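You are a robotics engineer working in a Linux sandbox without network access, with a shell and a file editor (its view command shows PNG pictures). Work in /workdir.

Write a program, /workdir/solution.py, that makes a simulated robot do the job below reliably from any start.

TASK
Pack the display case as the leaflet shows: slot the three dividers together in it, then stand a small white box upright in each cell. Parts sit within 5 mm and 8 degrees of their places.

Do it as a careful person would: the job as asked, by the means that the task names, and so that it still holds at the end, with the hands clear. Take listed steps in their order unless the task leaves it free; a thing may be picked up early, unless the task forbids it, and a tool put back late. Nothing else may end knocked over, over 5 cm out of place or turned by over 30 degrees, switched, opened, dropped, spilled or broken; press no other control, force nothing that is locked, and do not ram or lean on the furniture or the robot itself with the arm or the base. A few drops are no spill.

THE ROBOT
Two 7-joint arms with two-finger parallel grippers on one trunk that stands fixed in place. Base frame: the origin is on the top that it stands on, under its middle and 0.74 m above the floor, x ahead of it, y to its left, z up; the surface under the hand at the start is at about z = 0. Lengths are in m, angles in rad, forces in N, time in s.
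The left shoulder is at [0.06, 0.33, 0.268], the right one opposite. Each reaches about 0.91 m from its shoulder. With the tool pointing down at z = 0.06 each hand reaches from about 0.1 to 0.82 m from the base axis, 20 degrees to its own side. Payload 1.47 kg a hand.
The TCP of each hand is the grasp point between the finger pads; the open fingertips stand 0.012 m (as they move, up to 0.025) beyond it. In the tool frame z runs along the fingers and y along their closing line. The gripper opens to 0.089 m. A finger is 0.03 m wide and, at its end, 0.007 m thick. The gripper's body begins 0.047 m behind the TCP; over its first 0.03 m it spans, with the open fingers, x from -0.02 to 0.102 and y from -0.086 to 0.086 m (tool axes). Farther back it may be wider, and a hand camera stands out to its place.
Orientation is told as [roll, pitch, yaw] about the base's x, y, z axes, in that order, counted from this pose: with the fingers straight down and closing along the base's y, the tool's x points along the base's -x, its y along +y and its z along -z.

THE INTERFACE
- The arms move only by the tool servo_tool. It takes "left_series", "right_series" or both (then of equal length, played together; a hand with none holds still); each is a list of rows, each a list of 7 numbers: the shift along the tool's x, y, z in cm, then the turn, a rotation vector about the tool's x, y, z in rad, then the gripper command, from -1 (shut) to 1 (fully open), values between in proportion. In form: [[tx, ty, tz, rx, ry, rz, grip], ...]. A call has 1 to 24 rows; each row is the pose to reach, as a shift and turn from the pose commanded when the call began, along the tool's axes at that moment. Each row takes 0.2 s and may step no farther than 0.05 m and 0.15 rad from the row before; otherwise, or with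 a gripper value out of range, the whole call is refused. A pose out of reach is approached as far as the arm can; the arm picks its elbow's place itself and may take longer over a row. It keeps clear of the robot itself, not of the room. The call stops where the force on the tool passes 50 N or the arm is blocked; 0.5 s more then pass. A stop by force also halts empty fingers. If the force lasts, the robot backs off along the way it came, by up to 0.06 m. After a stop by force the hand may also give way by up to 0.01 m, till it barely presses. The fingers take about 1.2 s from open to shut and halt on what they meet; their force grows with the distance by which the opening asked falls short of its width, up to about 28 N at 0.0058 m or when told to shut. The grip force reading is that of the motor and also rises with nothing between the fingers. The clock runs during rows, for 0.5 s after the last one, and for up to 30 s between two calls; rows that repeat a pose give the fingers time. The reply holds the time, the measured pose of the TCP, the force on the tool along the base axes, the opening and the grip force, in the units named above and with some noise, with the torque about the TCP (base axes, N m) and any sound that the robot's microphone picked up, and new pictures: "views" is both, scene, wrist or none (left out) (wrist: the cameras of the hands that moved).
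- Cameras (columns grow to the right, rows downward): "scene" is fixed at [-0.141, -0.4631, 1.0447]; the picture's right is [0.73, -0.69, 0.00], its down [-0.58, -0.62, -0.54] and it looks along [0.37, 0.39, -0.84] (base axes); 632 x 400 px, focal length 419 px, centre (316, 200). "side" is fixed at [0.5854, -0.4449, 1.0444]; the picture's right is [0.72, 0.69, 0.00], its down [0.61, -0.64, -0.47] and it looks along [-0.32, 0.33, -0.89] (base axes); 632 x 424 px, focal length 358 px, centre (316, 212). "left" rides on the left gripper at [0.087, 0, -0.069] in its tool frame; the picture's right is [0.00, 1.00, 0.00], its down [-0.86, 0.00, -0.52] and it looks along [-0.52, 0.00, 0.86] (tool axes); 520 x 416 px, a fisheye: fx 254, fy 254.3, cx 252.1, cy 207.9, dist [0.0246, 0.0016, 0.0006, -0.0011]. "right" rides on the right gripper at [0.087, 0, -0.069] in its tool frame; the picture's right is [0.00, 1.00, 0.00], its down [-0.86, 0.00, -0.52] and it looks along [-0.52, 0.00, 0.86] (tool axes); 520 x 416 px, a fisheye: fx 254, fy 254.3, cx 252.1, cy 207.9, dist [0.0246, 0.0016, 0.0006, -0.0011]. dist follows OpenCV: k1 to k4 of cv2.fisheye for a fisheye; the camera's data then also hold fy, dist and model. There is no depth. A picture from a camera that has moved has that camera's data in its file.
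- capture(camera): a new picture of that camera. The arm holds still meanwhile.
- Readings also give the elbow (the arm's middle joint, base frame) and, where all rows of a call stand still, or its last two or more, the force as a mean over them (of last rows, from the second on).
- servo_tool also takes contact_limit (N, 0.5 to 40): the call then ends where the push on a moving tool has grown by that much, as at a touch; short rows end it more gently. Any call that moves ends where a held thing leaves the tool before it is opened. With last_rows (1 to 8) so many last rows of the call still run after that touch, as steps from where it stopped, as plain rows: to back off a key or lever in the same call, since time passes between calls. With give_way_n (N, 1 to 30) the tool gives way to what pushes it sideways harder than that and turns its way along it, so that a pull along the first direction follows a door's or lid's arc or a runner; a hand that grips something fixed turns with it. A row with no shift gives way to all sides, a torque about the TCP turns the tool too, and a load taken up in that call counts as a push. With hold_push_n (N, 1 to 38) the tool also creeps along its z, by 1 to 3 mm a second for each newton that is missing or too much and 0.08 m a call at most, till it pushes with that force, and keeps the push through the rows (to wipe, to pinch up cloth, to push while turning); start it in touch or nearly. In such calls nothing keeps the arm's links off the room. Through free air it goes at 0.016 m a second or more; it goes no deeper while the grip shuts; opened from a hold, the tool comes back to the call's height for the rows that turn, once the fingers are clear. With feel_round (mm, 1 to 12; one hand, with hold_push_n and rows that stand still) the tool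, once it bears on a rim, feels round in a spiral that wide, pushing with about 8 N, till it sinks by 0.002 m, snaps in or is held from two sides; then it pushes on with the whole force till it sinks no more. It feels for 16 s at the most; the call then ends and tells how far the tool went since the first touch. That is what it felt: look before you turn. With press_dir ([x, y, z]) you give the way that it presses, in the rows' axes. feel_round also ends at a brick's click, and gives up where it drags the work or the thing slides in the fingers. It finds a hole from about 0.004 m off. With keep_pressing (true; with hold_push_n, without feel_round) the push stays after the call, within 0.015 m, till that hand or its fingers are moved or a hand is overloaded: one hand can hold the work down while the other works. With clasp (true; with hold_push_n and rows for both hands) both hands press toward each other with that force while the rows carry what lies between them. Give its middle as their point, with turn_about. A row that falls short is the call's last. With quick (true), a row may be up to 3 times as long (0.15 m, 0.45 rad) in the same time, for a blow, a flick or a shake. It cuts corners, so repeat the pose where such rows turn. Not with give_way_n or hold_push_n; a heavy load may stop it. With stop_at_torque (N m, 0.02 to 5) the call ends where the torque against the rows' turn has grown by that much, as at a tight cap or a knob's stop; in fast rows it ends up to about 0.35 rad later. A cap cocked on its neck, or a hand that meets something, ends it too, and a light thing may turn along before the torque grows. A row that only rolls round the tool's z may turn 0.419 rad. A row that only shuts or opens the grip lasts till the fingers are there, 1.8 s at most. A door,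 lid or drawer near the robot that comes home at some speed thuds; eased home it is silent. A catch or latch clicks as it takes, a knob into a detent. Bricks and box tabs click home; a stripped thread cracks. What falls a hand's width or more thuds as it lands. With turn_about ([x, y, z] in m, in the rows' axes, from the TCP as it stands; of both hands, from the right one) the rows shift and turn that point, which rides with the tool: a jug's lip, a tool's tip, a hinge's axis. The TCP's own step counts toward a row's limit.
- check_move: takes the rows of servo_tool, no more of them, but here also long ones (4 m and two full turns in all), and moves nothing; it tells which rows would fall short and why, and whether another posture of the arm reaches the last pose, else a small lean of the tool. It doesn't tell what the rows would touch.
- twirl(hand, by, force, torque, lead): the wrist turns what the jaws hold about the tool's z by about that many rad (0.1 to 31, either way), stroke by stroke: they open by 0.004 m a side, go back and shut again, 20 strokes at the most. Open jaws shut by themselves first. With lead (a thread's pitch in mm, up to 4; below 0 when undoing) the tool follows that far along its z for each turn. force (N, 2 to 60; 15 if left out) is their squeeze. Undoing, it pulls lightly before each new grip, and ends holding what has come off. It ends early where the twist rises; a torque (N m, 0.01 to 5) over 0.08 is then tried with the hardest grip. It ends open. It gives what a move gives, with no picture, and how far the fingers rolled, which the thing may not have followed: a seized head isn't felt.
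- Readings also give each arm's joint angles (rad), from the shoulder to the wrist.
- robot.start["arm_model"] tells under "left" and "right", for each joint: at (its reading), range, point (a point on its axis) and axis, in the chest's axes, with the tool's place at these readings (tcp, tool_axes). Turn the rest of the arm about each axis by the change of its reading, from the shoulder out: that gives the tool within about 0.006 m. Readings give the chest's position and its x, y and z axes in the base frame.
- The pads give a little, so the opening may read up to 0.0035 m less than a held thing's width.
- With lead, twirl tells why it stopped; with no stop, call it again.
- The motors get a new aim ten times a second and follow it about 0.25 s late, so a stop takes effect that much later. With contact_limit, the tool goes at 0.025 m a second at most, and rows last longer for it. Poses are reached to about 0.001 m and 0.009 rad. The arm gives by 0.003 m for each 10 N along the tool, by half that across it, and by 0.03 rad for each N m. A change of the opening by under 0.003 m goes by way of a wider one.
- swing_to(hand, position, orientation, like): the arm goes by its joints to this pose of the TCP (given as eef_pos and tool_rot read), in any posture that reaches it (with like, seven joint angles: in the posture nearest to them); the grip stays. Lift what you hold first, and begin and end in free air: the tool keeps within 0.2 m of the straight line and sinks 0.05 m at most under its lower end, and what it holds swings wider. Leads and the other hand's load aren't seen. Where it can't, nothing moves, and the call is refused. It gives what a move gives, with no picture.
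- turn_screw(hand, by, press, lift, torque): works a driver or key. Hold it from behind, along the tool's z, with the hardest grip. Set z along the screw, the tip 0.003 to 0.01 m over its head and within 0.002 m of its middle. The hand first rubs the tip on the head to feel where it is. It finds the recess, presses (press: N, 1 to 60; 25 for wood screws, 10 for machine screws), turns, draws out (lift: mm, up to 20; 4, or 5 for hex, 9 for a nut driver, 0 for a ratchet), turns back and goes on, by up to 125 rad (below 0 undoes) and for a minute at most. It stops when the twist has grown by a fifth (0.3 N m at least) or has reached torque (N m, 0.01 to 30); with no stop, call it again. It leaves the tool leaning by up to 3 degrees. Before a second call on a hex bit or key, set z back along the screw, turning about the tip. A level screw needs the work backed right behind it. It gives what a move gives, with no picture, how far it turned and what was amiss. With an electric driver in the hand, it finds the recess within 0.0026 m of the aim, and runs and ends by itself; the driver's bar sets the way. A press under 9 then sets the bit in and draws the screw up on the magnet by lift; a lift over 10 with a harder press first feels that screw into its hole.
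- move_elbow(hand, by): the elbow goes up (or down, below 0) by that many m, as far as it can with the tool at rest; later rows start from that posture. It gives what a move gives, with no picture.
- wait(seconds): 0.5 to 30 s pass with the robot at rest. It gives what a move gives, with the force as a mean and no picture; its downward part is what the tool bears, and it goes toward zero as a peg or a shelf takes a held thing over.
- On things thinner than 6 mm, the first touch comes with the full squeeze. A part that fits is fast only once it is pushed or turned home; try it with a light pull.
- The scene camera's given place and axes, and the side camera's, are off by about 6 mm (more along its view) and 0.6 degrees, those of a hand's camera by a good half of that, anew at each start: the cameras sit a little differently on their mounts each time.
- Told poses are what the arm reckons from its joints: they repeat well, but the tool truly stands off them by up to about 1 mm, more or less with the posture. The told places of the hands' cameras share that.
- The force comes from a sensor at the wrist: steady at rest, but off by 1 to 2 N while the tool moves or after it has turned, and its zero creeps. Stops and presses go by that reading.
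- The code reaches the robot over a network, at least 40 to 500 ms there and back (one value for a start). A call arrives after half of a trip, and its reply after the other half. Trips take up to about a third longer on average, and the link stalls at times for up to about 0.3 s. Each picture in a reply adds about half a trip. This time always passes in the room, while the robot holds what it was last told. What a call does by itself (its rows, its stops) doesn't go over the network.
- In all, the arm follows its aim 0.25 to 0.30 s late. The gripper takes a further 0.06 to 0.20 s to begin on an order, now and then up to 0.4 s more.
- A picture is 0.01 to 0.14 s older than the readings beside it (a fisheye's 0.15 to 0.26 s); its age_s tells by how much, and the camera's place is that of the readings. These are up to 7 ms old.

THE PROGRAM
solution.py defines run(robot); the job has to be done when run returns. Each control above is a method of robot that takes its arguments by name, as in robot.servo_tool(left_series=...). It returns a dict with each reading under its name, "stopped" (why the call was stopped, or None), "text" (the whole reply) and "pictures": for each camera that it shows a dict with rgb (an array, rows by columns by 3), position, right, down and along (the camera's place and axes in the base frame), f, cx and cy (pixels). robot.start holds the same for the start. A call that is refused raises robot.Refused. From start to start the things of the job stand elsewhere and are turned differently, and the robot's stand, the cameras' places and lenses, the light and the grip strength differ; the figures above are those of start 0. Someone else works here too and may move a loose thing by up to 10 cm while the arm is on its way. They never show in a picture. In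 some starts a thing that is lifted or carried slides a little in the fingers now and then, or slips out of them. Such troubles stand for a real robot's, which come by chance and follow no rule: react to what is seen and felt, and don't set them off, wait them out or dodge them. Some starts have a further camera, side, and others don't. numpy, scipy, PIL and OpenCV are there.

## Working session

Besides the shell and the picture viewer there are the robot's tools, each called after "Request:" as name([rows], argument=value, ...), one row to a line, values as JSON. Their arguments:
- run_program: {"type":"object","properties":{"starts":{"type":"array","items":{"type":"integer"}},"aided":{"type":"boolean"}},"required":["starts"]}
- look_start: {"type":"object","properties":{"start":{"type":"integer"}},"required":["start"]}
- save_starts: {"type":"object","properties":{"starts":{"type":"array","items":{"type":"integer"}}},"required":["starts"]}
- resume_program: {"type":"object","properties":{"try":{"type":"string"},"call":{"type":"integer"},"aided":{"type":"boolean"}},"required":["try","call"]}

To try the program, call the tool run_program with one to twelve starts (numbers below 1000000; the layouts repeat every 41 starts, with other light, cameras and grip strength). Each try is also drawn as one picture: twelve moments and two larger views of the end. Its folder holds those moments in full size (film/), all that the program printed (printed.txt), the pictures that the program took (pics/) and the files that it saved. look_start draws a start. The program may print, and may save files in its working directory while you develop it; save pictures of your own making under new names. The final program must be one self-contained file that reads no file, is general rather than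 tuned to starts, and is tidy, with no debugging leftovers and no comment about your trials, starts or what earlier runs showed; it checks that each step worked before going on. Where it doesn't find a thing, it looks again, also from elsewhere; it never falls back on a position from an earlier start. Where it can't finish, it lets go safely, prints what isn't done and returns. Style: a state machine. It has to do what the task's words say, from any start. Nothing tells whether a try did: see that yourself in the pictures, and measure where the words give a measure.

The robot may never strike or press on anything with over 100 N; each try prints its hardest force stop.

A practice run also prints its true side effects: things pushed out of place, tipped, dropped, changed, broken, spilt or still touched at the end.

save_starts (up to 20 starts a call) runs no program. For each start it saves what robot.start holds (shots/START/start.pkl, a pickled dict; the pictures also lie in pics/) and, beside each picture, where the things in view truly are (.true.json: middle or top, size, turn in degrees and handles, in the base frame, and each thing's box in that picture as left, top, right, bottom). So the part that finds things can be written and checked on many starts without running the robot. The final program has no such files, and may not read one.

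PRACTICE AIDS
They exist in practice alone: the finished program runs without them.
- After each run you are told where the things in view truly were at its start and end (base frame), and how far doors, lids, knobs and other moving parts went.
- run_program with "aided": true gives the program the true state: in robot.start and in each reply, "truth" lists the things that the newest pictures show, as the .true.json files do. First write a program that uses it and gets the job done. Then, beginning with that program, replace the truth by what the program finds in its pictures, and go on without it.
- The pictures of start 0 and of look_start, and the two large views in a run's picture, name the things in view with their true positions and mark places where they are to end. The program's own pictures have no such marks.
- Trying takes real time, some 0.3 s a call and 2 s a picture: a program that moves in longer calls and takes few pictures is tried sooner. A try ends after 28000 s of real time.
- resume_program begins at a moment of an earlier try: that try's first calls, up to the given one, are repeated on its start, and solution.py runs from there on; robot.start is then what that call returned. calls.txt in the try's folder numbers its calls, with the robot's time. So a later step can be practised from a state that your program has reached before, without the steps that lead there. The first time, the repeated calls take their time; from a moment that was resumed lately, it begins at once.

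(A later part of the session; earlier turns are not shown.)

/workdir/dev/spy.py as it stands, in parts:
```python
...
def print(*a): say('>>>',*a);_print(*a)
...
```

```bash
cd /workdir/dev; cat p3b_rescue.py
```

```text
# ------------------------------------------------------------------------------ planning for fallen parts

SPAN_ROLL = 0.14        # of the hand, so that one finger comes down beside a flat divider before the other
SPAN_GAP = 0.005        # between that finger and the divider
NUDGE = 0.0035          # by which it then pushes the divider
TIPPING_INSET = 0.007   # from the edge of a lying box to where the fingertips press on it
TIPPING_END = -0.034    # where they have got to, from that edge's foot, when the box is raised
TIPPING_LEAN = 0.5      # of that hand, away from the rising box
RAISED = 0.78           # the angle at which the box then stands
FOLLOW_THROUGH = 0.034  # by which the fingertips go down from there to push its foot under it
MOST_SLANT = 0.95       # of a hand that stands a box on the bench
PINCH_LEANS = (0, 0.35, -0.35, 0.7, -0.7)
STANDOFF = 0.08
OPEN_GROUND = (0.3, 0)  # where both arms reach best
ALL_ROUND = np.arange(12) * np.pi / 6


@dataclass
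class Seizure:
    """One way to take a part as it lies."""
    grasp: np.ndarray   # the tool's pose in the part's frame once the fingers have shut
    reach: np.ndarray   # its pose there as the fingers arrive
    opening: float
    cost: float
    skew: float = 0     # the angle between the two poses
    first: int = 0      # where the fingers span a divider's height: the side of the one that leads
    arm: Arm = None

    def key(self):
        return tuple(self.reach.round(3).flat)


def regrasps_after(part, grasp):
    """A divider may have to be handed over; a box is righted by a quarter turn each time that it is stood down."""
    if part.kind == "box":
        return np.ceil((slant_of(grasp) - MOST_SLANT) / (np.pi / 2))
    return not suits_packing(part, grasp)


def seizures(part):
    """Pinches on all four edges, also somewhat askew, and for a divider spans across either face."""
    x, y, z = part.half
    for edge, end, lean in itertools.product(range(4), (0, np.pi), PINCH_LEANS):
        offsets = np.arange(0.01, (z if edge % 2 else x) - 0.008, 0.02)
        for offset in (*offsets, *-offsets):
            grasp = pinch(part, end, offset, lean, edge)
            if part.distance(carry(part.pose @ grasp, CAMERA_PLACE)) < 0.028:
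                continue
            cost = 0.7 * abs(lean) + 0.5 * abs(offset) / x + 2 * regrasps_after(part, grasp)
            yield Seizure(grasp, grasp, 2 * y + 0.008, cost + 1)
            for skew in (0, 0.25, -0.25, 0.5, -0.5):
                opening = min(2 * y / np.cos(skew) + 0.03 * abs(skew) + 0.016, FULL_OPENING)
                reach = grasp @ turned_about((0, 0, 0.012), (skew, 0, 0))
                yield Seizure(grasp, reach, opening, cost + 2.5 * abs(skew), abs(skew))
    offsets = np.arange(-0.1, 0.11, 0.02) if part.kind != "box" else np.zeros(0)
    for face, end, lean, first in itertools.product((-1, 1), (0, np.pi), (0, 0.35, -0.35), (-1, 1)):
        for offset in offsets[np.abs(offsets) < x - 0.018]:
            tips = frame((offset, 0, 0), (face * np.pi / 2, 0, 0)) @ tool_pose((0, 0, 0), end, lean)
            rolled = tips @ frame((0, first * SPAN_GAP, 0)) @ turned_about((0, first * z, 0), (first * SPAN_ROLL, 0, 0))
            tip = fingertip(FULL_OPENING)
            yield Seizure(backed_off(tips, tip - 0.003), backed_off(rolled, tip + 0.004), FULL_OPENING,
                          2.6 + 20 * abs(offset) + 2 * abs(lean), SPAN_ROLL, first)


def open_tips_height(tool):
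    return carry(tool, lattice([0], (-FULL_OPENING / 2, FULL_OPENING / 2), [fingertip(FULL_OPENING)]))[:, 2].min()


def needs_the_bench(tool):
    """Whether a finger has to get right down to the bench to span a divider in this pose."""
    return open_tips_height(tool) < 0.005


def levelling(tool):
    """The roll by which the hand then has to leave that pose, for its pads to get down as far as its fingertips."""
    return needs_the_bench(tool) * np.clip(np.arcsin(tool[2, 1]), -0.37, 0.37)


def end_of_span(tool, first):
    """The last pose on the way to spanning a divider in which the hand must not touch anything yet."""
    level = tool @ turned_about((0, first * FULL_OPENING / 2, fingertip(FULL_OPENING)), (levelling(tool), 0, 0))
    return shifted(level, (open_tips_height(tool) - open_tips_height(level)) * UP) @ frame((0, -0.007 * first, -0.007))


def way_in(reach):
    """The poses by which the hand comes down to `reach`, the last stretch along its fingers."""
    before = backed_off(reach, 0.04)
    return [at_height(before, max(before[2, 3] + 0.03, HAND_FLOOR + 0.04)), before, reach]


def swept_hand(poses, opening):
    balls = hand_balls(opening)
    balls[balls[:, 3] > 0.015, 3] += 0.004
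    return np.concatenate([placed_balls(between(a, b, share), balls)
                           for a, b in zip(poses, poses[1:]) for share in (0, 0.15, 0.35, 0.6, 0.8)])


def spot_of(pose):
    return tuple((pose[:2, 3] / 0.04).round())


@dataclass
class Tipping:
    """The shut fingers press on a lying box by one edge and draw it back, as one tips a book off a shelf."""
    hinge: np.ndarray   # on the edge below, which stays on the bench; x is level, toward the end that rises
    risen: float        # the angle at which the box lies
    turn: float         # of the hand, from the hinge's x
    arm: Arm = None
    grasp: np.ndarray = None    # in which the other hand takes the raised end, if it gets there

    @property
    def key(self):
        return spot_of(self.hinge), self.turn

    def stroke(self):
        """The tool's first and last pose."""
        x, _, z = carry(frame(rotvec=(0, -self.risen, 0)), (TIPPING_INSET, 0, SIZES["box"][1]))
        hand = tool_pose((FINGER_THICKNESS, 0, fingertip(0)), self.turn)
        return [self.hinge @ frame((tips, 0, z), (0, -TIPPING_LEAN, 0)) @ hand for tips in (x, TIPPING_END)]

    def outcome(self, pose, angle):
        return self.hinge @ frame(rotvec=(0, self.risen - angle, 0)) @ inverse(self.hinge) @ pose


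@dataclass
class Slide:
    """The shut fingers take a part along over the bench."""
    arm: Arm
    start: np.ndarray   # the tool's first and last pose
    end: np.ndarray
    pressing: bool      # on the part's upper face; else they push it by its end


class Rescue:
    """Works out how to get a fallen part back into a grasp that suits packing."""

    def __init__(self, bench, part, margin=0.0):
        self.bench, self.part = bench, part
        solids = bench.solids([part])
        self.to_solids = np.array([inverse(solid.pose)[:3] for solid in solids])
        self.halves = np.array([solid.half for solid in solids]) + (margin, margin, 0)

    def gap(self, balls):
        """The least gap between the balls and the bench with all that is on it."""
        local = self.to_solids[..., :3] @ balls[:, :3].T + self.to_solids[..., 3:]
        outside = np.maximum(np.abs(local) - self.halves[..., None], 0)
        distances = np.sqrt((outside ** 2).sum(axis=1).min(axis=0))
        return min((distances - balls[:, 3]).min(), self.bench.room(balls, self.bench.things))

    def tightness(self, poses, opening):
        gap = self.gap(swept_hand(poses, opening))
        return max(0, 1 - gap / 0.008) if gap > 0.0015 else np.inf

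    def strain(self, poses):
        """What it costs the arms to take up their poses ({arm: pose}); infinite where a link would touch."""
        cost = sum(arm.strain(pose) for arm, pose in poses.items())
        links = {arm: arm.parked_balls for arm in self.bench.arms}
        for arm, pose in poses.items():
            joints = arm.elbow_up(pose) if np.isfinite(cost) else None
            if joints is None or abs(joints[6]) > 2.9:
                return np.inf
            links[arm] = arm.link_balls(joints)
        for arm, pose in poses.items():
            hand = placed_balls(pose, hand_balls(0.05))
            gap = min(self.gap(links[arm][3:]) - 0.01, ball_gap(hand, links[arm][:6]) - 0.014,
                      ball_gap(np.r_[links[arm], hand], links[arm.other]) - 0.018)
            cost += max(0, 1 - gap / 0.04) if gap > 0 else np.inf
        return cost

    def worst_strain(self, stages):
        worst = max(arm.strain(pose) for poses in stages for arm, pose in poses.items())
        for poses in stages:
            if np.isfinite(worst):
                worst = max(worst, self.strain(poses))
        return worst

    def easiest_arm(self, poses):
        """(cost, arm) for the arm that goes through the poses most easily."""
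        return min(((self.worst_strain([{arm: pose} for pose in poses]), arm) for arm in self.bench.arms), key=first_of)

    def seizure(self, pose, barred):
        """The best way to take the part if it lies at `pose`, rather unlike the barred ones; or None."""
        failed = list({way.key: way.skew for way in self.seizures if way.key in barred}.values())
        options = [(way.cost + slant_of(pose @ way.reach) * (2.5 if way.first else 1) + failed.count(way.skew), way)
                   for way in self.seizures if (pose @ way.reach)[2, 2] < 0.1 and way.key not in barred]
        best, least = None, np.inf
        for cost, option in sorted(options, key=first_of):
            if cost > least - 0.2:
                break
            reach = pose @ option.reach
            if not option.first and reach[2, 3] < abs(reach[2, 1]) * option.opening / 2:
                continue
            shut = end_of_span(pose @ option.grasp, option.first) if option.first else reach
            path = [*way_in(reach), shut, shifted(shut, 0.1 * UP)]
            cost += self.tightness(path, option.opening)
            closing = np.linspace(option.opening, width_in(self.part, option.grasp), 5)[1:]
            if cost < least and any(self.gap(placed_balls(reach, hand_balls(opening))) < 0 for opening in closing):
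                continue
            if cost < least and self.part.kind != "box" and not suits_packing(self.part, option.grasp):
                cost += 0.15 * min((cost for _, cost in self.takeovers(option.grasp)), default=np.inf)
            if cost < least:
                strain, arm = self.easiest_arm([path[0], reach])
                if cost + strain < least:
                    best, least = replace(option, arm=arm), cost + strain
        return best

    def seizures(self):
        return list(seizures(self.part))

    def takeovers(self, given):
        """The grasps, with their costs, in which the other hand can take a divider out of the grasp `given`."""
        giver = placed_balls(given, hand_balls(min(width_in(self.part, given) + 0.016, FULL_OPENING)))
        taker = hand_balls(approach_opening(self.part))
        by_an_end = [(pinch(self.part, end, 0, 0, edge), 20) for end in (0, np.pi) for edge in (1, 3)]
        gaps = [(grasp, cost, ball_gap(giver, placed_balls(grasp, taker)))
                for grasp, cost in (*grasps(self.part, TAKING_OFFSETS), *by_an_end)]
        return [(grasp, cost + 4 * max(0, 1 - gap / 0.03)) for grasp, cost, gap in gaps if gap > 0.012]

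    def meeting(self, giver, given, taken):
        """The pose in mid-air at which both arms best reach their grasps on the part, or None."""
        wrists = [backed_off(grasp, WRIST_LENGTH)[:3, 3] for grasp in (given, taken)]
        left = giver.side * unit(wrists[0] - wrists[1])
        ahead = unit(np.cross(left, wrists[0] + wrists[1] + 1e-4))
        level = np.eye(4)
        level[:3, :3] = ahead, left, np.cross(ahead, left)
        options = []
        for x, pitch, yaw in itertools.product((0.33, 0.27), np.arange(-3, 3.1, 0.4), (0, -0.35, 0.35)):
            pose = upright((x, 0, 0.37), yaw) @ frame(rotvec=(0, pitch, 0)) @ level
            tools = {giver: pose @ given, giver.other: pose @ taken}
            options.append((sum(slant_of(tool) - 0.5 * tool[0, 2] for tool in tools.values()) + abs(yaw), pose, tools))
        best, least = None, np.inf
        for cost, pose, tools in sorted(options, key=first_of):
            if cost < least:
                waiting = {arm: backed_off(tool, STANDOFF) for arm, tool in tools.items()}
                cost += self.strain(tools) + self.strain(waiting) + max(self.tightness([tool] * 2, 0.05) for tool in tools.values())
                if cost < least:
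                    best, least = pose, cost
        return best

    def tipping(self, pose, barred, hands=2):
        """The best way to tip the box up if it lies on one of its large faces at `pose`, or None."""
        if self.part.kind != "box" or abs(pose[2, 1]) < 0.7:
            return None
        options, side = [], np.sign(pose[2, 1])
        for quarter, turn in itertools.product(range(4), (-np.pi / 2, np.pi / 2)):
            turned = pose @ quarter_turn(quarter)
            hinge = frame(carry(turned, self.part.half * (0, -side, -1)))
            along = side * turned[:3, 0]
            ahead = unit(np.cross(along, UP))
            hinge[:3, :3] = np.transpose([ahead, along, np.cross(ahead, along)])
            way = Tipping(hinge, np.arcsin(turned[2, 2]), turn)
            if hinge[2, 3] < 0.012 and abs(along[2]) < 0.15 and way.key not in barred:
                detour = 0.5 * min(quarter, 4 - quarter) + 10 * abs(along[2])
                options += [(cost + detour, option) for cost, option in self.casts(way, pose, quarter, hands) if cost < np.inf]
        return min(options, key=first_of, default=(0, None))[1]

    def casts(self, way, pose, edge, hands):
        """The tipping, with its cost, for each arm that can press and each grasp in which the other can help."""
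        first, last = way.stroke()
        raised, stood = way.outcome(pose, RAISED), way.outcome(pose, np.pi / 2)
        path = [*way_in(first), last, shifted(last, -FOLLOW_THROUGH * UP * (hands == 1))]
        tightness = self.tightness([*path, *way_in(path[-1])[::-1]], 0)
        clear = np.isfinite(tightness) and self.gap(self.skin_at(raised)) > 0
        for arm in self.bench.arms if clear else ():
            cost = tightness + self.worst_strain([{arm: tool} for tool in (path[0], first, path[-1])])
            if hands == 1 and self.gap(self.skin_at(stood)) > 0:
                yield cost, replace(way, arm=arm)
            for end, lean in itertools.product((0, np.pi), PINCH_LEANS if hands == 2 and np.isfinite(cost) else ()):
                grasp = pinch(self.part, end, 0, lean, edge)
                high, before, reach = way_in(raised @ grasp)
                extra = self.tightness([high, before, reach, shifted(reach, 0.1 * UP)], FULL_OPENING)
                if np.isfinite(extra):
                    extra += self.worst_strain([{arm: last, arm.other: tool} for tool in (reach, high, arm.other.aside)])
                    yield cost + extra + abs(lean) + 2 * regrasps_after(self.part, grasp), replace(way, arm=arm, grasp=grasp)

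    def skin_at(self, pose):
        """Balls of no size on the part, a little above `pose`."""
        return placed_balls(shifted(pose, 0.008 * UP), load_balls(self.part, np.eye(4)))

    def freeing_slide(self, barred):
        """A slide after which the part can be taken, or None; a leaning divider is pushed along what it leans on."""
        lengthwise, _, crosswise = np.abs(self.part.pose[2, :3])
        if self.part.kind != "box" and crosswise > 0.25 and lengthwise < 0.15:
            means, shifts = self.push, self.free_shifts(yaw_of(self.part.pose) + np.array([0, np.pi]), barred, slack=0.006)
        else:
            means, shifts = self.drag, self.free_shifts(ALL_ROUND, barred)
        return next(filter(None, map(means, self.helpful(shifts, barred))), None)

    def slide_inward(self, barred):
        """A slide toward open ground, or None."""
        return next(filter(None, map(self.drag, sorted(self.free_shifts(ALL_ROUND, barred), key=self.remoteness))), None)

    def remoteness(self, shift):
        return np.linalg.norm(self.part.middle[:2] + shift[:2] - OPEN_GROUND)

    def free_shifts(self, angles, barred, slack=0.0):
        """The shifts in these directions that have room, short ones first; the part may rub along by `slack`."""
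        pose, shifts = self.part.pose, []
        skin = self.skin_at(pose @ frame((0, slack * np.sign(pose[2, 1]), 0)))
        snug = min(0.004, self.gap(skin) - 0.0005)
        for angle in angles:
            for count in range(1, 49):
                shift = 0.005 * count * np.array([np.cos(angle), np.sin(angle), 0])
                toward_the_edge = shift[0] < -0.001 and pose[0, 3] + shift[0] < 0.05
                if toward_the_edge or self.gap(skin + (*shift, 0)) < (snug if count < 4 else max(snug, 0.001)):
                    break
                if count in (6, 12, 20, 32, 48) and spot_of(shifted(pose, shift)) not in barred:
                    shifts.append(shift)
        return sorted(shifts, key=lambda shift: np.linalg.norm(shift) + 0.1 * self.remoteness(shift))

    def helpful(self, shifts, barred):
        """Those of the shifts after which the part can be taken; first where there is room to spare."""
        return (shift for plans in (Rescue(self.bench, self.part, margin=0.008), self) for shift in shifts
                if any(plan(shifted(self.part.pose, 0.9 * shift), barred) for plan in (plans.tipping, plans.seizure)))

    def drag(self, shift):
        """The slide by `shift` with the shut fingers on the part's upper face, or None."""
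        part = self.part
        face = np.abs(part.pose[2, :3] / part.half).argmax()
        middle = part.middle + part.pose[:3, face] * np.sign(part.pose[2, face]) * part.half[face]
        spots = [middle + share * part.half[0] * part.pose[:3, 0] + 0.003 * UP for share in (0, -0.5, 0.5)]
        return self.slide(spots, ALL_ROUND[::2], shift, pressing=True)

    def push(self, shift):
        """The slide by `shift` with the shut fingers behind the part's end, or None."""
        part = self.part
        behind = -np.sign(shift @ part.pose[:3, 0]) * (part.half[0] + FINGER_THICKNESS + 0.006)
        spots = carry(part.pose, lattice([behind], [0], (0, -0.012, 0.012, -0.024, 0.024))) - 0.008 * UP
        return self.slide(spots, yaw_of(part.pose) + np.array([-1, 1]) * np.pi / 2, shift + 0.006 * unit(shift), pressing=False)

    def slide(self, spots, headings, shift, pressing):
        """The easiest slide from the first of the spots from which the fingertips can make it, or None."""
        for spot in spots:
            options = []
            for heading in headings:
                start = tool_pose(spot + fingertip(0) * UP, heading)
                end = shifted(start, shift)
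                if np.isfinite(self.tightness([*way_in(start), end, way_in(end)[0]], 0)):
                    cost, arm = self.easiest_arm([way_in(start)[0], end])
                    options += [(cost, Slide(arm, start, end, pressing))] if np.isfinite(cost) else []
            if options:
                return min(options, key=first_of)[1]
        return None
```

```bash
cd /workdir; ls; ls shots | wc -l; python - <<'E'
import json,glob,numpy as np
rows=[]
for s in range(41):
    fs=glob.glob(f'shots/{s}/pics/*.true.json')
    d={}
    for f in fs:
        t=json.load(open(f))
        t=t if isinstance(t,list) else t.get('things',t)
        for o in t:
            d[o['name']]=o
    if s==0: print(json.dumps(d)[:2500])
    rows.append(d)
import pickle; pickle.dump(rows,open('/tmp/rows.pkl','wb'))
E
```

```text
__pycache__
data
dev
pics
runs
shots
solution.py
start0
v
41
{"short divider": {"name": "short divider", "centre": [0.191, 0.439, 0.052], "size": [0.179, 0.003, 0.088], "yaw": -96.0, "tilt": 0, "foot_top_z": [0.008, 0.096]}, "long divider": {"name": "long divider", "centre": [0.314, 0.427, 0.052], "size": [0.239, 0.003, 0.088], "yaw": -96.0, "tilt": 0, "foot_top_z": [0.008, 0.096], "box": [243, -81, 488, 31]}, "small white box": {"name": "small white box", "centre": [0.564, -0.308, 0.058], "size": [0.115, 0.05, 0.115], "yaw": -113.0, "tilt": 0, "foot_top_z": [0.0, 0.115], "box": [-45, 152, -10, 221]}, "leaflet": {"name": "leaflet", "centre": [0.581, 0.136, 0.133], "size": [0.42, 0.193, 0.265], "yaw": -90.0, "tilt": 0, "foot_top_z": [0.0, 0.265], "box": [-41, 98, 298, 384]}, "marker pen": {"name": "marker pen", "centre": [0.57, -0.47, 0.009], "size": [0.135, 0.02, 0.018], "yaw": -25.0, "tilt": 0, "foot_top_z": [0.0, 0.018]}, "divider stand": {"name": "divider stand",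 "centre": [0.252, 0.433, 0.015], "size": [0.18, 0.18, 0.03], "yaw": -96.0, "tilt": 0, "foot_top_z": [0.0, 0.03], "box": [265, -90, 443, 27]}, "masking tape": {"name": "masking tape", "centre": [0.57, 0.67, 0.013], "size": [0.112, 0.112, 0.025], "yaw": -90.0, "tilt": 0, "foot_top_z": [0.0, 0.025], "box": [428, 132, 489, 205]}, "display case": {"name": "display case", "centre": [0.235, 0.1, 0.04], "size": [0.247, 0.174, 0.08], "yaw": -90.0, "tilt": 0, "foot_top_z": [0.0, 0.08], "box": [-16, -86, 189, 45]}}
```

```bash
cd /workdir/dev; cat p1_geometry.py p2_arm.py
```

```text
"""Packs the display case: short divider, two long dividers, then six boxes, far row first.

Poses are 4 x 4 matrices in the base frame. A part's own frame lies at its middle, with x along
its length, y across its thickness and z up.
"""
import copy
import functools
import itertools
from dataclasses import dataclass, replace

import cv2
import numpy as np
from scipy import ndimage
from scipy.optimize import least_squares, linear_sum_assignment
from scipy.spatial.transform import Rotation

# ------------------------------------------------------------------------------ sizes (m)

CARD = 0.003
SIZES = {
    "case": (0.247, 0.174, 0.080),
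    "short divider": (0.179, CARD, 0.088),
    "long divider": (0.239, CARD, 0.088),
    "stand": (0.239, 0.127, 0.088),     # the three dividers as they wait side by side
    "plate": (0.180, 0.180, 0.008),     # the foot of their stand
    "box": (0.115, 0.050, 0.115),
    "leaflet": (0.420, 0.004, 0.297),
}
PARTS = ("long divider", "short divider", "box")
TAB = 0.006             # by which the short divider's upper half is longer, at each end
ROW_PITCH = 0.057           # from one row of cells to the next
COLUMN_PITCH = 0.122
STAND_SLOTS = (("short divider", -0.062), ("long divider", 0.0), ("long divider", 0.062))
STAND_FLOOR = SIZES["plate"][2]
LEAFLET_LEAN = 0.49         # rad from upright
BOARD_BEHIND_CASE = 0.455   # from the middle of the case to the bench's back board
BENCH_BESIDE_CASE = 0.6     # from there to either end of the bench
BENCH_FRONT = -0.06

FULL_OPENING = 0.089
FINGER_WIDTH = 0.030
FINGER_THICKNESS = 0.007
WRIST_LENGTH = 0.247        # from the TCP back to the level of the wrist's pitch joint
WRIST_OFFSET = 0.076        # from the tool's axis to that joint
CAMERA_PLACE = np.array([0.087, 0.0, -0.069])

# ------------------------------------------------------------------------------ geometry

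UP = np.array([0.0, 0.0, 1.0])
FINGERS_DOWN = np.diag([1.0, -1.0, -1.0, 1.0])


def first_of(items):
    return items[0]


def wrap(angle, period=2 * np.pi):
    return (angle + period / 2) % period - period / 2


def unit(vector):
    return vector / np.maximum(np.linalg.norm(vector, axis=-1, keepdims=True), 1e-12)


def frame(position=(0, 0, 0), rotvec=(0, 0, 0)):
    pose = np.eye(4)
    pose[:3, :3] = cv2.Rodrigues(np.asarray(rotvec, float))[0]
    pose[:3, 3] = position
    return pose


def frames(positions, rotvecs):
    poses = np.tile(np.eye(4), (len(positions), 1, 1))
    poses[:, :3, :3], poses[:, :3, 3] = Rotation.from_rotvec(rotvecs).as_matrix(), positions
    return poses


def upright(position, yaw):
    return frame(position, (0, 0, yaw))


def inverse(pose):
    result = np.eye(4)
    result[:3, :3] = pose[:3, :3].T
    result[:3, 3] = -pose[:3, :3].T @ pose[:3, 3]
    return result


def carry(pose, points):
    """Points given in the frame `pose`, told in that frame's parent."""
    return np.asarray(points, float) @ pose[:3, :3].T + pose[:3, 3]


def shifted(pose, shift):
    return frame(shift) @ pose


def at_height(pose, z):
    return shifted(pose, UP * (z - pose[2, 3]))


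def yaw_of(pose):
    return np.arctan2(pose[1, 0], pose[0, 0])


def tilt_of(pose):
    return np.arccos(np.clip(pose[2, 2], -1, 1))


def heading_of(tool):
    """Where the camera's side of a tool would point if its fingers were swung straight down."""
    return np.arctan2(tool[1, 0] + tool[0, 1], tool[0, 0] - tool[1, 1])


def slant_of(tool):
    return np.pi - tilt_of(tool)


def turned_about(point, rotvec):
    return frame(point, rotvec) @ frame(-np.array(point))


def backed_off(tool, distance):
    return tool @ frame((0, 0, -distance))


def rotvec_of(pose):
    return Rotation.from_matrix(pose[:3, :3]).as_rotvec()


def apart(a, b):
    """Distance and angle between two poses."""
    step = inverse(a) @ b
    return np.linalg.norm(step[:3, 3]), np.linalg.norm(rotvec_of(step))


def between(a, b, share):
    step = inverse(a) @ b
    return a @ frame(step[:3, 3] * share, rotvec_of(step) * share)


def tool_pose(position, heading, lean=0.0):
    """Fingers down, the camera's side toward `heading`; a positive lean raises the camera."""
    return upright(position, heading) @ frame(rotvec=(0, -lean, 0)) @ FINGERS_DOWN


def camera_pose(picture):
    return np.r_[np.transpose([picture[key] for key in ("right", "down", "along", "position")]), [(0, 0, 0, 1)]]


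HALF_TURN = upright((0, 0, 0), np.pi)


@dataclass(eq=False)
class Thing:
    kind: str
    pose: np.ndarray
    packed: bool = False
    astray: bool = False    # it has fallen, and does not stand on the bench or in its stand
    size: tuple = None

    @property
    def half(self):
        return np.array(self.size or SIZES[self.kind]) / 2

    @property
    def middle(self):
        return self.pose[:3, 3]

    def distance(self, points):
        outside = np.abs(carry(inverse(self.pose), points)) - self.half
        return np.linalg.norm(np.maximum(outside, 0), axis=-1) + np.minimum(outside.max(axis=-1), 0)

    def entry(self, eye, rays):
        """After how many of its lengths each ray from `eye` meets the thing, and the axis of that face."""
        start, rays = carry(inverse(self.pose), eye), rays @ self.pose[:3, :3] + 1e-9
        crossings = np.array([(side * (self.half + 0.0005) - start) / rays for side in (-1, 1)])
        nearer, leaves = crossings.min(axis=0), crossings.max(axis=0).min(axis=-1)
        enters = nearer.max(axis=-1)
        return np.where((enters < leaves) & (leaves > 0), enters, np.inf), nearer.argmax(axis=-1)

    def hides(self, points, eye):
        """Whether the thing stands between `eye` and each of the points."""
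        return self.entry(eye, points - eye)[0] < 0.98

    def skin(self):
        """Points spread over the thing, in its own frame."""
        return np.array(list(itertools.product(np.linspace(-1, 1, 7), (-1, 1), (-1, 0, 1)))) * self.half


# ------------------------------------------------------------------------------ the arms

SWING_HEIGHT = 0.37
HAND_FLOOR = 0.19       # the lowest that any part of an empty hand travels


class Setback(Exception):
    """A step did not turn out as planned."""


def fingertip(opening):
    """How far the fingertips stand beyond the TCP; they swing on links 55 mm long."""
    return np.sqrt(0.055 ** 2 - (opening / 2 - 0.009) ** 2) - 0.030


def hand_balls(opening):
    """Balls (x, y, z, radius) in the tool frame that enclose the gripper, its camera and the wrist."""
    tip = fingertip(opening)
    balls = [(0.087, 0, -0.069, 0.022), (0.055, 0, -0.105, 0.02), (-0.05, 0, -0.11, 0.03),
             (0, 0, -0.09, 0.045), (0, 0, -0.135, 0.05), (0, 0, -0.19, 0.048), (0, 0, -0.25, 0.055)]
    for side in (-1, 1):
        pad = opening / 2 + 0.004
        balls += [(x, side * pad, tip - z, 0.004) for x in (-0.011, 0, 0.011) for z in (0.004, 0.018, 0.032)]
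        balls += [(0, side * (pad + 0.011), tip - 0.052, 0.015), (0, side * (pad + 0.018), tip - 0.072, 0.02)]
    return np.array(balls)


def placed_balls(pose, balls):
    return np.c_[carry(pose, balls[:, :3]), balls[:, 3]]


class Arm:
    """One arm: its readings, its kinematics and its moves in base-frame poses."""

    def __init__(self, robot, name, readings):
        self.robot, self.name, self.readings = robot, name, readings
        model = robot.start["arm_model"][name]
        chest = np.array(robot.start["chest position"])
        self.rest = np.array(model["at"])
        self.limits = np.array(model["range"])
        self.points = np.array(model["point"]) + chest
        self.axes = unit(np.array(model["axis"]))
        self.rest_tool = frame(model["tcp"] + chest)
        self.rest_tool[:3, :3] = np.transpose(model["tool_axes"])
        self.shoulder = self.points[0]
        self.side = np.sign(self.shoulder[1])
        self.other = self.hold = None
        self.aim = self.pose
        self.asked_opening = FULL_OPENING
        self.camera_mount = inverse(self.pose) @ camera_pose(robot.start["pictures"][name])
        self.camera_error = np.zeros(7)     # shift, turn and relative error of the focal length
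        self.parking = self.outward(2.15, 0.45, 0.42)
        self.aside = self.outward(0.4, 0.33, 0.43)  # on the way there, clear of the other hand
        self.parked_balls = self.link_balls(self.elbow_up(self.parking))

    def reading(self, what):
        return np.array(self.readings[f"{self.name}_{what}"])

    @property
    def pose(self):
        turn = Rotation.from_euler("xyz", self.reading("tool_rot")).as_rotvec()
        return frame(self.reading("eef_pos"), turn) @ HALF_TURN @ FINGERS_DOWN

    @property
    def joints(self):
        return self.reading("joint angles")

    @property
    def opening(self):
        return float(self.reading("width"))

    @property
    def parked(self):
        return apart(self.pose, self.parking)[0] < 0.02

    @property
    def holds(self):
        return bool(self.hold) and self.grips(self.hold.width)

    def grips(self, width):
        return 0.85 * width - 0.0015 < self.opening < 1.22 * width + 0.001

    # kinematics

    def links(self, joints):
        """How each link is displaced from its place in the arm model."""
        pose, result = np.eye(4), []
        for point, axis, angle in zip(self.points, self.axes, joints - self.rest):
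            turn = frame(rotvec=axis * angle)
            turn[:3, 3] = point - turn[:3, :3] @ point
            pose = pose @ turn
            result.append(pose)
        return np.array(result)

    def skeleton(self, joints):
        """The joints' points and axes, and the tool's pose."""
        links = self.links(joints)
        points = np.einsum("nij,nj->ni", links[:, :3, :3], self.points) + links[:, :3, 3]
        axes = np.einsum("nij,nj->ni", links[:, :3, :3], self.axes)
        return points, axes, links[-1] @ self.rest_tool

    def solve(self, pose, joints):
        """Joint angles near `joints` that put the tool at `pose`, or None."""
        for _ in range(60):
            points, axes, tool = self.skeleton(joints)
            error = np.r_[pose[:3, 3] - tool[:3, 3], 0.3 * rotvec_of(pose @ inverse(tool))]
            if np.linalg.norm(error) < 1e-3:
                return joints
            jacobian = np.r_[np.cross(axes, tool[:3, 3] - points).T, 0.3 * axes.T]
            for _ in range(2):
                step = jacobian.T @ np.linalg.solve(jacobian @ jacobian.T + 1e-4 * np.eye(6), error)
                at_limit = np.where(step > 0, joints >= self.limits[:, 1], joints <= self.limits[:, 0])
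                jacobian = jacobian * ~at_limit
            joints = np.clip(joints + step / max(1.0, np.abs(step).max() / 0.25), *self.limits.T)
        return None

    def azimuth(self, position):
        return np.arctan2(position[1] - self.shoulder[1], position[0] - self.shoulder[0])

    def outward(self, angle, radius, z, lean=0.0):
        """The pose at `radius` from the arm's column, by `angle` to its own side, with the camera outside."""
        heading = self.side * angle
        return tool_pose((*(self.shoulder[:2] + radius * np.array([np.cos(heading), np.sin(heading)])), z), heading, lean)

    def gate_to(self, pose):
        """The pose near `pose` at which a swing from or to the parking place ends."""
        gate = self.outward(np.clip(self.side * self.azimuth(pose[:3, 3]), -1.0, 2.1), 0.33, SWING_HEIGHT + 0.02)
        return gate @ frame(rotvec=(0, 0, -np.clip(self.span_and_roll(pose)[1], -1.5, 1.5)))

    def span_and_roll(self, pose):
        """With the elbow up: the distance from shoulder to wrist, and the camera's turn from outward."""
        reach = pose[:3, 3] - WRIST_LENGTH * pose[:3, 2] - self.shoulder
        x, y, z = reach @ pose[:3, :3]
        return np.hypot(np.hypot(x, y) - WRIST_OFFSET, z), np.arctan2(y, x)

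    def strain(self, pose):
        """0 for an easy pose, growing toward the limits of the arm, infinite beyond them."""
        span, roll = self.span_and_roll(pose)
        shares = np.array([(span - 0.57) / 0.068, (0.19 - span) / 0.062, (abs(roll) - 2.0) / 0.8])
        return np.inf if shares.max() > 1 else np.sum(np.maximum(shares, 0) ** 2)

    def elbow_up(self, pose):
        """The joint angles for `pose` with the elbow high."""
        _, roll = self.span_and_roll(pose)
        azimuth = self.azimuth(pose[:3, 3] - WRIST_LENGTH * pose[:3, 2])
        return self.solve(pose, np.array([-self.side * azimuth, -0.2, 0, 2.1, 0, 1.24, self.side * roll]))

    def link_balls(self, joints):
        """Balls that enclose the column, the upper arm and the forearm; the first three never move."""
        points, axes, _ = self.skeleton(joints)
        axes = -self.side * axes
        shoulder, upper, elbow, wrist = points[1], points[2], points[3], points[5]
        along = unit(upper - shoulder)
        back = axes[4] * np.sign(axes[4] @ (elbow - wrist))
        balls = [(*shoulder[:2], z, 0.05) for z in (0.05, 0.11, 0.17)]
        balls += [(*(shoulder + along * s), 0.055) for s in (0, 0.13, 0.2)]
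        balls += [(*(shoulder + along * s + axes[1] * 0.075), 0.055) for s in (0, 0.06, 0.12)]
        balls += [(*elbow, 0.06), (*(elbow - axes[3] * 0.07), 0.055)]
        balls += [(*(wrist + back * 0.27 - axes[3] * 0.04), 0.055)]
        balls += [(*(wrist + back * s), 0.05) for s in (0, 0.13, 0.2)]
        balls += [(*(wrist + back * s - axes[5] * 0.05), 0.045) for s in (0, 0.07)]
        return np.array(balls)

    def balls(self):
        return np.r_[self.link_balls(self.joints), placed_balls(self.pose, hand_balls(self.opening))]

    # moves

    def rows(self, poses):
        grip = 2 * self.asked_opening / FULL_OPENING - 1
        rows, turn = [], np.zeros(3)
        for pose in poses:
            step = inverse(self.aim) @ pose
            short = rotvec_of(step)
            turn = min(short, short - 2 * np.pi * unit(short), key=lambda option: np.linalg.norm(option - turn))
            rows.append(np.r_[100 * step[:3, 3], turn, grip].tolist())
        return {f"{self.name}_series": rows}

    def note(self, reply, aim):
        """Takes in a reply; tells whether the tool got to `aim`."""
        self.readings.update(reply)
        distance, angle = apart(aim, self.pose)
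        arrived = not reply["stopped"] and distance < 0.005 and angle < 0.04
        self.aim = between(self.pose, aim, 0.7) if arrived else self.pose
        return arrived

    def move(self, *poses, step=0.04, rest=0, **options):
        """Goes through `poses` in straight lines; tells whether the tool got to the last one."""
        path, previous = [], self.aim
        for pose in poses:
            distance, angle = apart(previous, pose)
            count = max(1, int(np.ceil(max(distance / step, angle / min(0.13, 5 * step)))))
            path += [between(previous, pose, (k + 1) / count) for k in range(count)]
            previous = pose
        path += [previous] * rest
        for first in range(0, len(path), 24):
            part = path[first:first + 24]
            if not self.note(self.robot.servo_tool(**self.rows(part), **options), part[-1]):
                return False
        return True

    def settle(self, pose):
        """Trims away what the tool still lacks of `pose`."""
        for _ in range(3):
            distance, angle = apart(self.pose, pose)
            if distance < 0.0005 and angle < 0.004:
                return
            self.aim = self.pose
            self.move(pose, step=0.01, rest=1)

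    def can_follow(self, poses):
        if len(poses) > 24:
            poses = poses[:2] + [poses[round(k)] for k in np.linspace(2, len(poses) - 2, 21)] + poses[-1:]
        return "fall short" not in self.robot.check_move(**self.rows(poses))["text"]

    def may_swing(self, pose):
        """Whether the pose is high and near enough for a swing, whose way is not known exactly."""
        near = np.linalg.norm(pose[:2, 3] - self.shoulder[:2]) < 0.46
        aside = self.side * pose[1, 3] > 0.42
        return pose[2, 3] > SWING_HEIGHT and near and slant_of(pose) < 0.8 and (aside or self.other.parked)

    def swing(self, pose):
        """Goes to `pose` by the joints, ending with the elbow up."""
        angles = Rotation.from_matrix((pose @ FINGERS_DOWN @ HALF_TURN)[:3, :3]).as_euler("xyz")
        joints = self.elbow_up(pose)
        if joints is None:
            return False
        try:
            reply = self.robot.swing_to(hand=self.name, position=pose[:3, 3].tolist(),
                                        orientation=angles.tolist(), like=joints.tolist())
        except self.robot.Refused:
            return False
        return self.note(reply, pose)

    def set_opening(self, opening):
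        self.asked_opening = float(np.clip(opening, 0, FULL_OPENING))
        self.move(self.aim)

    def withdraw(self):
        """Goes back along the fingers and then up, till the hand is clear of what stands on the bench."""
        balls = placed_balls(self.aim, hand_balls(self.opening))
        clear = self.aim[2, 3] + HAND_FLOOR - (balls[:, 2] - balls[:, 3]).min()
        if self.aim[2, 3] < clear - 0.01:
            self.move(backed_off(self.aim, 0.03), step=0.01)
            self.move(at_height(self.aim, max(clear, self.aim[2, 3])), step=0.025)

    def come_to_rest(self):
        self.readings.update(self.robot.wait(seconds=0.8))

    def look(self):
        self.come_to_rest()
        return View(self.robot.capture(camera=self.name)["pictures"][self.name], self)
```

```bash
cd /workdir; python - <<'E'
import pickle,numpy as np,json,glob
rows=pickle.load(open('/tmp/rows.pkl','rb'))
for s,d in enumerate(rows):
    c=np.array(d['display case']['centre'])
    boxes={}
    for f in glob.glob(f'shots/{s}/pics/*.true.json'):
        t=json.load(open(f)); t=t if isinstance(t,list) else t.get('things',t)
        for o in t:
            if 'box' in o['name']: boxes[tuple(o['centre'])]=o
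    B=np.array(list(boxes))-c
    g=lambda n: np.round(np.array(d[n]['centre'])[:2]-c[:2],3) if n in d else None
    print(s,c[:2],'pen',g('marker pen'),'tape',g('masking tape'),'stand',g('divider stand'),'box x %.2f..%.2f y %.2f..%.2f'%(B[:,0].min(),B[:,0].max(),B[:,1].min(),B[:,1].max()))
E
```

```text
0 [0.235 0.1  ] pen [ 0.335 -0.57 ] tape [0.335 0.57 ] stand [0.017 0.333] box x -0.18..0.33 y -0.41..0.09
1 [0.285 0.25 ] pen [ 0.335 -0.57 ] tape None stand [0.021 0.323] box x -0.18..0.16 y -0.47..-0.12
2 [0.285 0.25 ] pen None tape None stand [0.098 0.263] box x -0.20..0.28 y -0.52..-0.14
3 [ 0.285 -0.25 ] pen None tape None stand [-0.096  0.324] box x -0.16..0.24 y -0.44..0.07
4 [0.285 0.15 ] pen None tape None stand [0.108 0.277] box x -0.20..0.19 y -0.42..-0.03
5 [ 0.285 -0.25 ] pen None tape None stand [-0.041  0.374] box x -0.17..0.20 y -0.50..-0.01
6 [ 0.285 -0.05 ] pen None tape None stand [-0.033  0.368] box x -0.19..0.16 y -0.41..-0.11
7 [ 0.285 -0.25 ] pen None tape None stand [-0.102  0.284] box x -0.16..0.22 y -0.39..-0.13
8 [0.285 0.25 ] pen None tape None stand [0.05  0.324] box x -0.12..0.34 y -0.45..-0.05
9 [0.285 0.15 ] pen None tape None stand [0.145 0.356] box x -0.21..0.18 y -0.43..-0.22
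10 [0.285 0.15 ] pen None tape None stand [0.089 0.326] box x -0.22..0.20 y -0.44..-0.06
11 [0.285 0.25 ] pen None tape None stand [0.116 0.35 ] box x -0.19..0.24 y -0.46..-0.26Traceback (most recent call last):
  File "<stdin>", line 4, in <module>
KeyError: 'display case'
```

```bash
cd /workdir/dev; cat o5.py sv.py; ls ../runs | tail -3; python o5.py 048 137 136 | cut -c1-230 | head -150
```

```text
import sys,re,glob
for f in sorted(glob.glob(f'/workdir/runs/{sys.argv[1]}_start*/out.txt')):
    s=f.split('start')[1].split('/')[0]
    if sys.argv[2:] and s not in sys.argv[2:]: continue
    o=[];fd=''
    for l in open(f):
        l=re.sub(r'\s+',' ',l).strip()
        if m:=re.match(r'found .* (\d\.\d\d) \[(.*?)\] tilt (\d+)',l): fd=f"({m[2].replace('.','').strip()} t{m[3]})"
        elif l.startswith('DROP'): o.append('\n  '+' '.join(l.split()[1:3]))
        elif m:=re.match(r'\d+ #(\d+) rescue (\w+)(.*)',l):
            x=m[2]
            if x=='seize': x='pinch' if 'first 0' in l else 'span'
            if x=='slide': x=('SHOVE' if 'SHOVE' in l else 'drag')+l.split('array(')[1].replace('.','').replace(')','').replace(' ','')
            o.append(f'#{m[1]}{fd}{x}')
        elif 'Setback' in l and not(o and o[-1][0]=='\n'): o.append('!'+re.sub(r'.*which stand|.*Setback: the|apart','',l)[:28].strip())
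        elif ' press ' in l: o.append('PACKED')
        elif re.search('lay_aside \\w+ ->|remeasure_case \\w+ ->|revisit \\w+ ->',l): o.append(l.split()[2])
        elif l.startswith('DONE') or 'No hand' in l or 'Not in place' in l or 'Error' in l or 'is packed' in l: o.append(l[:40])
    print(s,' '.join(o))
from vt import *
import pickle
def L(run,s): return pickle.load(open(f'/workdir/runs/{run}_start{s}/log.pkl','rb'))
def bench_of(l):
    B=Bench(mkarms());B.arms[1].other,B.arms[0].other=B.arms;B.things=[Thing(*t) for t in l['things']];B.stand=None if l['stand'] is None else Thing('stand',l['stand']);return B
if __name__=='__main__':
    ims=[];C={}
    for a in sys.argv[3:]:
        s,i=a.split(':');C[s]=C.get(s) or L(sys.argv[1],s);l=C[s][int(i)];v=mkview(l)
        im=wire(v,[Thing(*l['part'])]) if l['part'] and l['tag']in('show','examine') else img(v);cv2.putText(im,a+' '+l['tag'],(5,15),0,.5,(0,255,255));ims.append(im)
    n=3 if len(ims)!=4 else 2
    while len(ims)%n and len(ims)>n: ims.append(0*ims[0])
    cv2.imwrite(f'/workdir/v/{sys.argv[2]}.png',np.vstack([np.hstack(ims[k:k+n]) for k in range(0,len(ims),n)]))
048_start145
048_start146
048_start147
136 
  wedge 0.14 #28(282 -49 73 t8)pinch 
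  lean 3 #38(281 -214 19 t64)approach #46(283 -215 17 t69)approach #54(283 -215 17 t69)approach #62(283 -216 16 t68)SHOVE[-66,1] #66(222 -221 16 t72)SHOVE[-106,-0] !left hand met something on #73(222 -221 16 t72)SHOVE[-36,0] DONE 
137 
  wedge 0.16 #28(281 100 75 t10)pinch 
  lean 1 #38(284 243 22 t62)span !right hand did not get hold !71 mm #47(264 -49 108 t111)span !short divider does not go i remeasure_case !short divider does not go i DONE TIME
```

```bash
cd /workdir/dev; grep -n "" ../runs/048_start137/out.txt | sed -n '1,140p' | cut -c1-200 | awk 'NR>25'; ls ../runs/048_start137
```

```text
26:349 #31 recover right -> search
27:366 #34 search right -> find_fallen
28:   found short divider 0.53 [427.  43.  82.] tilt 83 err [ 144.5 -200.8   60.    21.4]
29:   found short divider 0.55 [281. 245.  24.] tilt 61 err [-2.3  0.5  1.6 -0.8]
30:   found short divider 0.50 [281. 244.  23.] tilt 61 err [-1.9 -0.3  1.  -0.7]
31:   found short divider 0.51 [284. 243.  22.] tilt 62 err [ 0.8 -0.8  0.5  0.3]
32:412 #38 examine left -> judge
33:412 #38 rescue seize left first 1 cost 3.0 slant 0.3 at [-20.  -9.   0.] suits False
34:   stop seize row 10 (left hand): the force on the tool changed [304.3 249.   18. ] F [0.2, -0.2, 0.5]
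35:484 #38 seize left -> lift_out
36:492 #38 lift_out left -> regrasp
37:492 #38 regrasp left -> show
38:   found short divider 0.35 [303.  38. 284.] tilt 117 err [-22.9   0.6 -13.8  47.4]
39:   corrected [ 17.1 -11.4  12.1] [-174.1   10.6   -7. ] err [-22.9   0.6 -13.8  47.4]
40:507 #40 show left -> hand_over
41:   stop hand_over row 18 (right hand): the force on the tool change [305.4 -46.3 401.8] F [0.0, -0.5, 0.3]
42:>>> Setback: the right hand did not get hold of the short divider
43:537 #40 recover left -> regrasp
44:537 #40 regrasp left -> show
45:   stop show row 13 (left hand): the held thing left the tool; [280.4  24.4 359. ] F [2.3, 1.1, -0.4]
46:   HEARD thud
47:>>> Setback: the short divider is not in the fingers, which stand 71 mm apart
48:548 #40 recover left -> search
49:564 #43 search left -> find_fallen
50:   found short divider 0.45 [268. -70.  91.] tilt 89 err [   4.5 -144.7   11.6  -18.4]
51:   found short divider 0.59 [264.  75.  83.] tilt 104 err [ 0.7 -0.2  3.8 -2.6]
52:   found short divider 0.55 [262.  75.  80.] tilt 106 err [-0.7 -0.4  0.6 -1.1]
53:   found short divider 0.37 [264. -49. 108.] tilt 111 err [   1.4 -124.5   28.8    4.3]
54:604 #47 examine left -> judge
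55:604 #47 rescue seize right first -1 cost 2.6 slant 0.1 at [ 0. -9.  0.] suits False
56:658 #47 seize right -> lift_out
57:665 #47 lift_out right -> regrasp
58:665 #47 regrasp right -> show
59:   found short divider 0.35 [326. -37. 299.] tilt 90 err [-1.6 -2.2 -1.5 -0.4]
60:   corrected [-0.6 -7.5 -1. ] [ 0.9  1.4 -0.5] err [-1.6 -2.2 -1.5 -0.4]
61:682 #49 show right -> hand_over
62:710 #49 hand_over left -> show
63:   found short divider 0.51 [330.  32. 297.] tilt 1 err [ 1.5  1.6 -0.3  0.6]
64:   corrected [-1.3 -0.  -2.4] [0.  0.5 0. ] err [ 1.9  0.8 -0.3  0.6]
65:728 #51 show left -> level
66:741 #52 level left -> bring
67:   stop insert row 7 (left hand): the force on the tool changed  [229.9  99.7 125.1] F [-0.3, 0.4, 1.1]
68:   miss [0. 0.] 37.5
69:   stop insert row 8 (left hand): the force on the tool changed  [226.5 100.5 122.2] F [-0.5, 0.7, 1.3]
70:   miss [-2.5  0. ] 34.8
71:   stop insert row 4 (left hand): the force on the tool changed  [231.  100.3 131.2] F [0.1, 0.6, 0.8]
72:   miss [2.5 0. ] 42.8
73:   stop insert row 7 (left hand): the force on the tool changed  [224.1 100.8 125.4] F [-0.2, 0.8, 0.9]
74:   miss [-5.  0.] 38.0
75:   stop insert row 6 (left hand): the force on the tool changed  [233.8 100.8 127.5] F [-0.7, 0.8, 2.5]
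76:   miss [5. 0.] 39.6
77:   stop insert row 7 (left hand): the force on the tool changed  [221.7 100.5 123.6] F [-0.6, 0.8, 1.0]
78:   miss [-7.5  0. ] 36.5
79:   stop insert row 6 (left hand): the force on the tool changed  [236.7 100.2 128.9] F [-0.3, 0.9, 1.0]
80:   miss [7.5 0. ] 41.1
81:   stop insert row 7 (left hand): the force on the tool changed  [228.7 100.6 125.7] F [-0.6, 0.6, 0.9]
82:   miss [-0.5  0. ] 38.2
83:>>> Setback: the short divider does not go in
84:936 #62 recover left -> remeasure_case
85:966 #67 remeasure_case left -> regrasp
86:966 #67 regrasp left -> show
87:   found short divider 0.54 [327.  28. 295.] tilt 3 err [-0.4  0.4  0.3 -1.3]
88:   corrected [ 2.1  0.  -2. ] [ 0.   2.2 -0. ] err [-0.1 -0.3  0.2 -1.3]
89:990 #69 show left -> level
90:1004 #70 level left -> bring
91:   hold #71 0.91 [-4.1 -0.   2.  -8.9  0. ]
92:   stop insert row 10 (left hand): the force on the tool changed [336.1 -31.9 117.5] F [0.3, 0.3, 0.9]
93:   miss [0. 0.] 30.4
94:   stop insert row 11 (left hand): the force on the tool changed [334.3 -29.7 115.6] F [-0.2, 0.5, 1.2]
95:   miss [ 0.  -2.5] 28.2
96:   stop insert row 9 (left hand): the force on the tool changed  [337.2 -32.2 115.5] F [-0.2, 0.3, 0.7]
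97:   miss [0.  2.5] 28.3
98:>>> Setback: the short divider does not go in
99:1088 #75 recover left -> regrasp
100:1088 #75 regrasp left -> show
101:   found short divider 0.50 [331.  31. 300.] tilt 7 err [ 0.5 -0.1  0.4  0.6]
102:   corrected [-1.1  0.  -0.2] [-0.  -0.3 -0. ] err [0.3 0.1 0.4 0.6]
103:1105 #77 show left -> level
104:DONE TIME
105:real s 2036 cpu 158
calls.txt
film
film.png
log.pkl
out.txt
pics
printed.txt
solution.py
```

```bash
cd /workdir/dev; OMP_NUM_THREADS=1 python sv.py 048 a137 137:34 137:35 137:36 137:37 137:38 137:39; cat exp15.py
```

```text
# dividers put leaning on the case or wedged in it, to practise the rescue
_bring=Job.bring
def lean(J,rng):
    a,p,case=J.arm,J.part,J.bench.case;R=Rescue(J.bench,p)
    for _ in range(60):
        q=rng.choice([0,1,2,3],p=[.15,.35,.15,.35]);d=rng.uniform(.045,.082)
        wall=at_height(case.pose,0)@upright((0,0,0),q*np.pi/2)@frame((rng.uniform(-.01,.01),case.half[1-q%2]+d,0.008))
        P=wall@frame(rotvec=(.17,0,0))@frame((0,0,p.half[2]))@(HALF_TURN if rng.random()<.5 else np.eye(4))
        T=P@a.hold.grasp
        if R.gap(placed_balls(P,load_balls(p,np.eye(4))))>.003 and np.isfinite(R.tightness([*way_in(T),T],.02)+R.strain({a:T})) and J.travel(a,lifted(p,P)@a.hold.grasp):
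            a.move(T,step=.006,contact_limit=4);say('DROP lean',q,round(d*1e3));return
    say('DROP nowhere')
def wedge(J,rng):
    a,p=J.arm,J.part;s=rng.choice([-1,1]);th=rng.uniform(.08,.17)*(1 if 'short' in p.kind else .6)
    P=J.transfer.goal@frame((-s*.0008,rng.choice([0,.015,-.02]) if 'short' in p.kind else 0,0))@turned_about((0,0,-p.half[2]),(0,s*th,0))
    J.travel(a,lifted(p,P)@a.hold.grasp);a.move(shifted(P,.115*UP)@a.hold.grasp,step=.015);a.settle(a.aim);a.move(P@a.hold.grasp,step=.004,contact_limit=5);say('DROP wedge',round(th,2),(a.pose@inverse(a.hold.grasp))[:3,3]*1e3)
def bring(J):
    if not hasattr(J,'rng'):
        J.rng=np.random.default_rng(int(J.robot.start['pictures']['scene']['rgb'].sum())+SEED);J.todo=[(0,wedge),(0,lean),(1,lean),(1,wedge),(2,lean)]
        if J.rng.random()<.4: J.todo[:2]=J.todo[1::-1]
    n=sum(p.part is not None for p in J.places)
    if J.transfer.packs:
        if not J.todo and n>J.lastn: raise Done('ok')
        if J.todo and n>=J.todo[0][0]:
            J.lastn=n;CUR['tag']='press';J.todo.pop(0)[1](J,J.rng);a=J.arm;a.set_opening(.012);a.move(backed_off(a.aim,.04),step=.01);a.withdraw();a.set_opening(0);J.part.pose=a.pose@inverse(a.hold.grasp);J.check_grip()
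    return _bring(J)
Job.bring=bring;CUR['names'][bring]='bring'
SEED=0;CUR["limit"]=2000;MOST_SETBACKS=14
```

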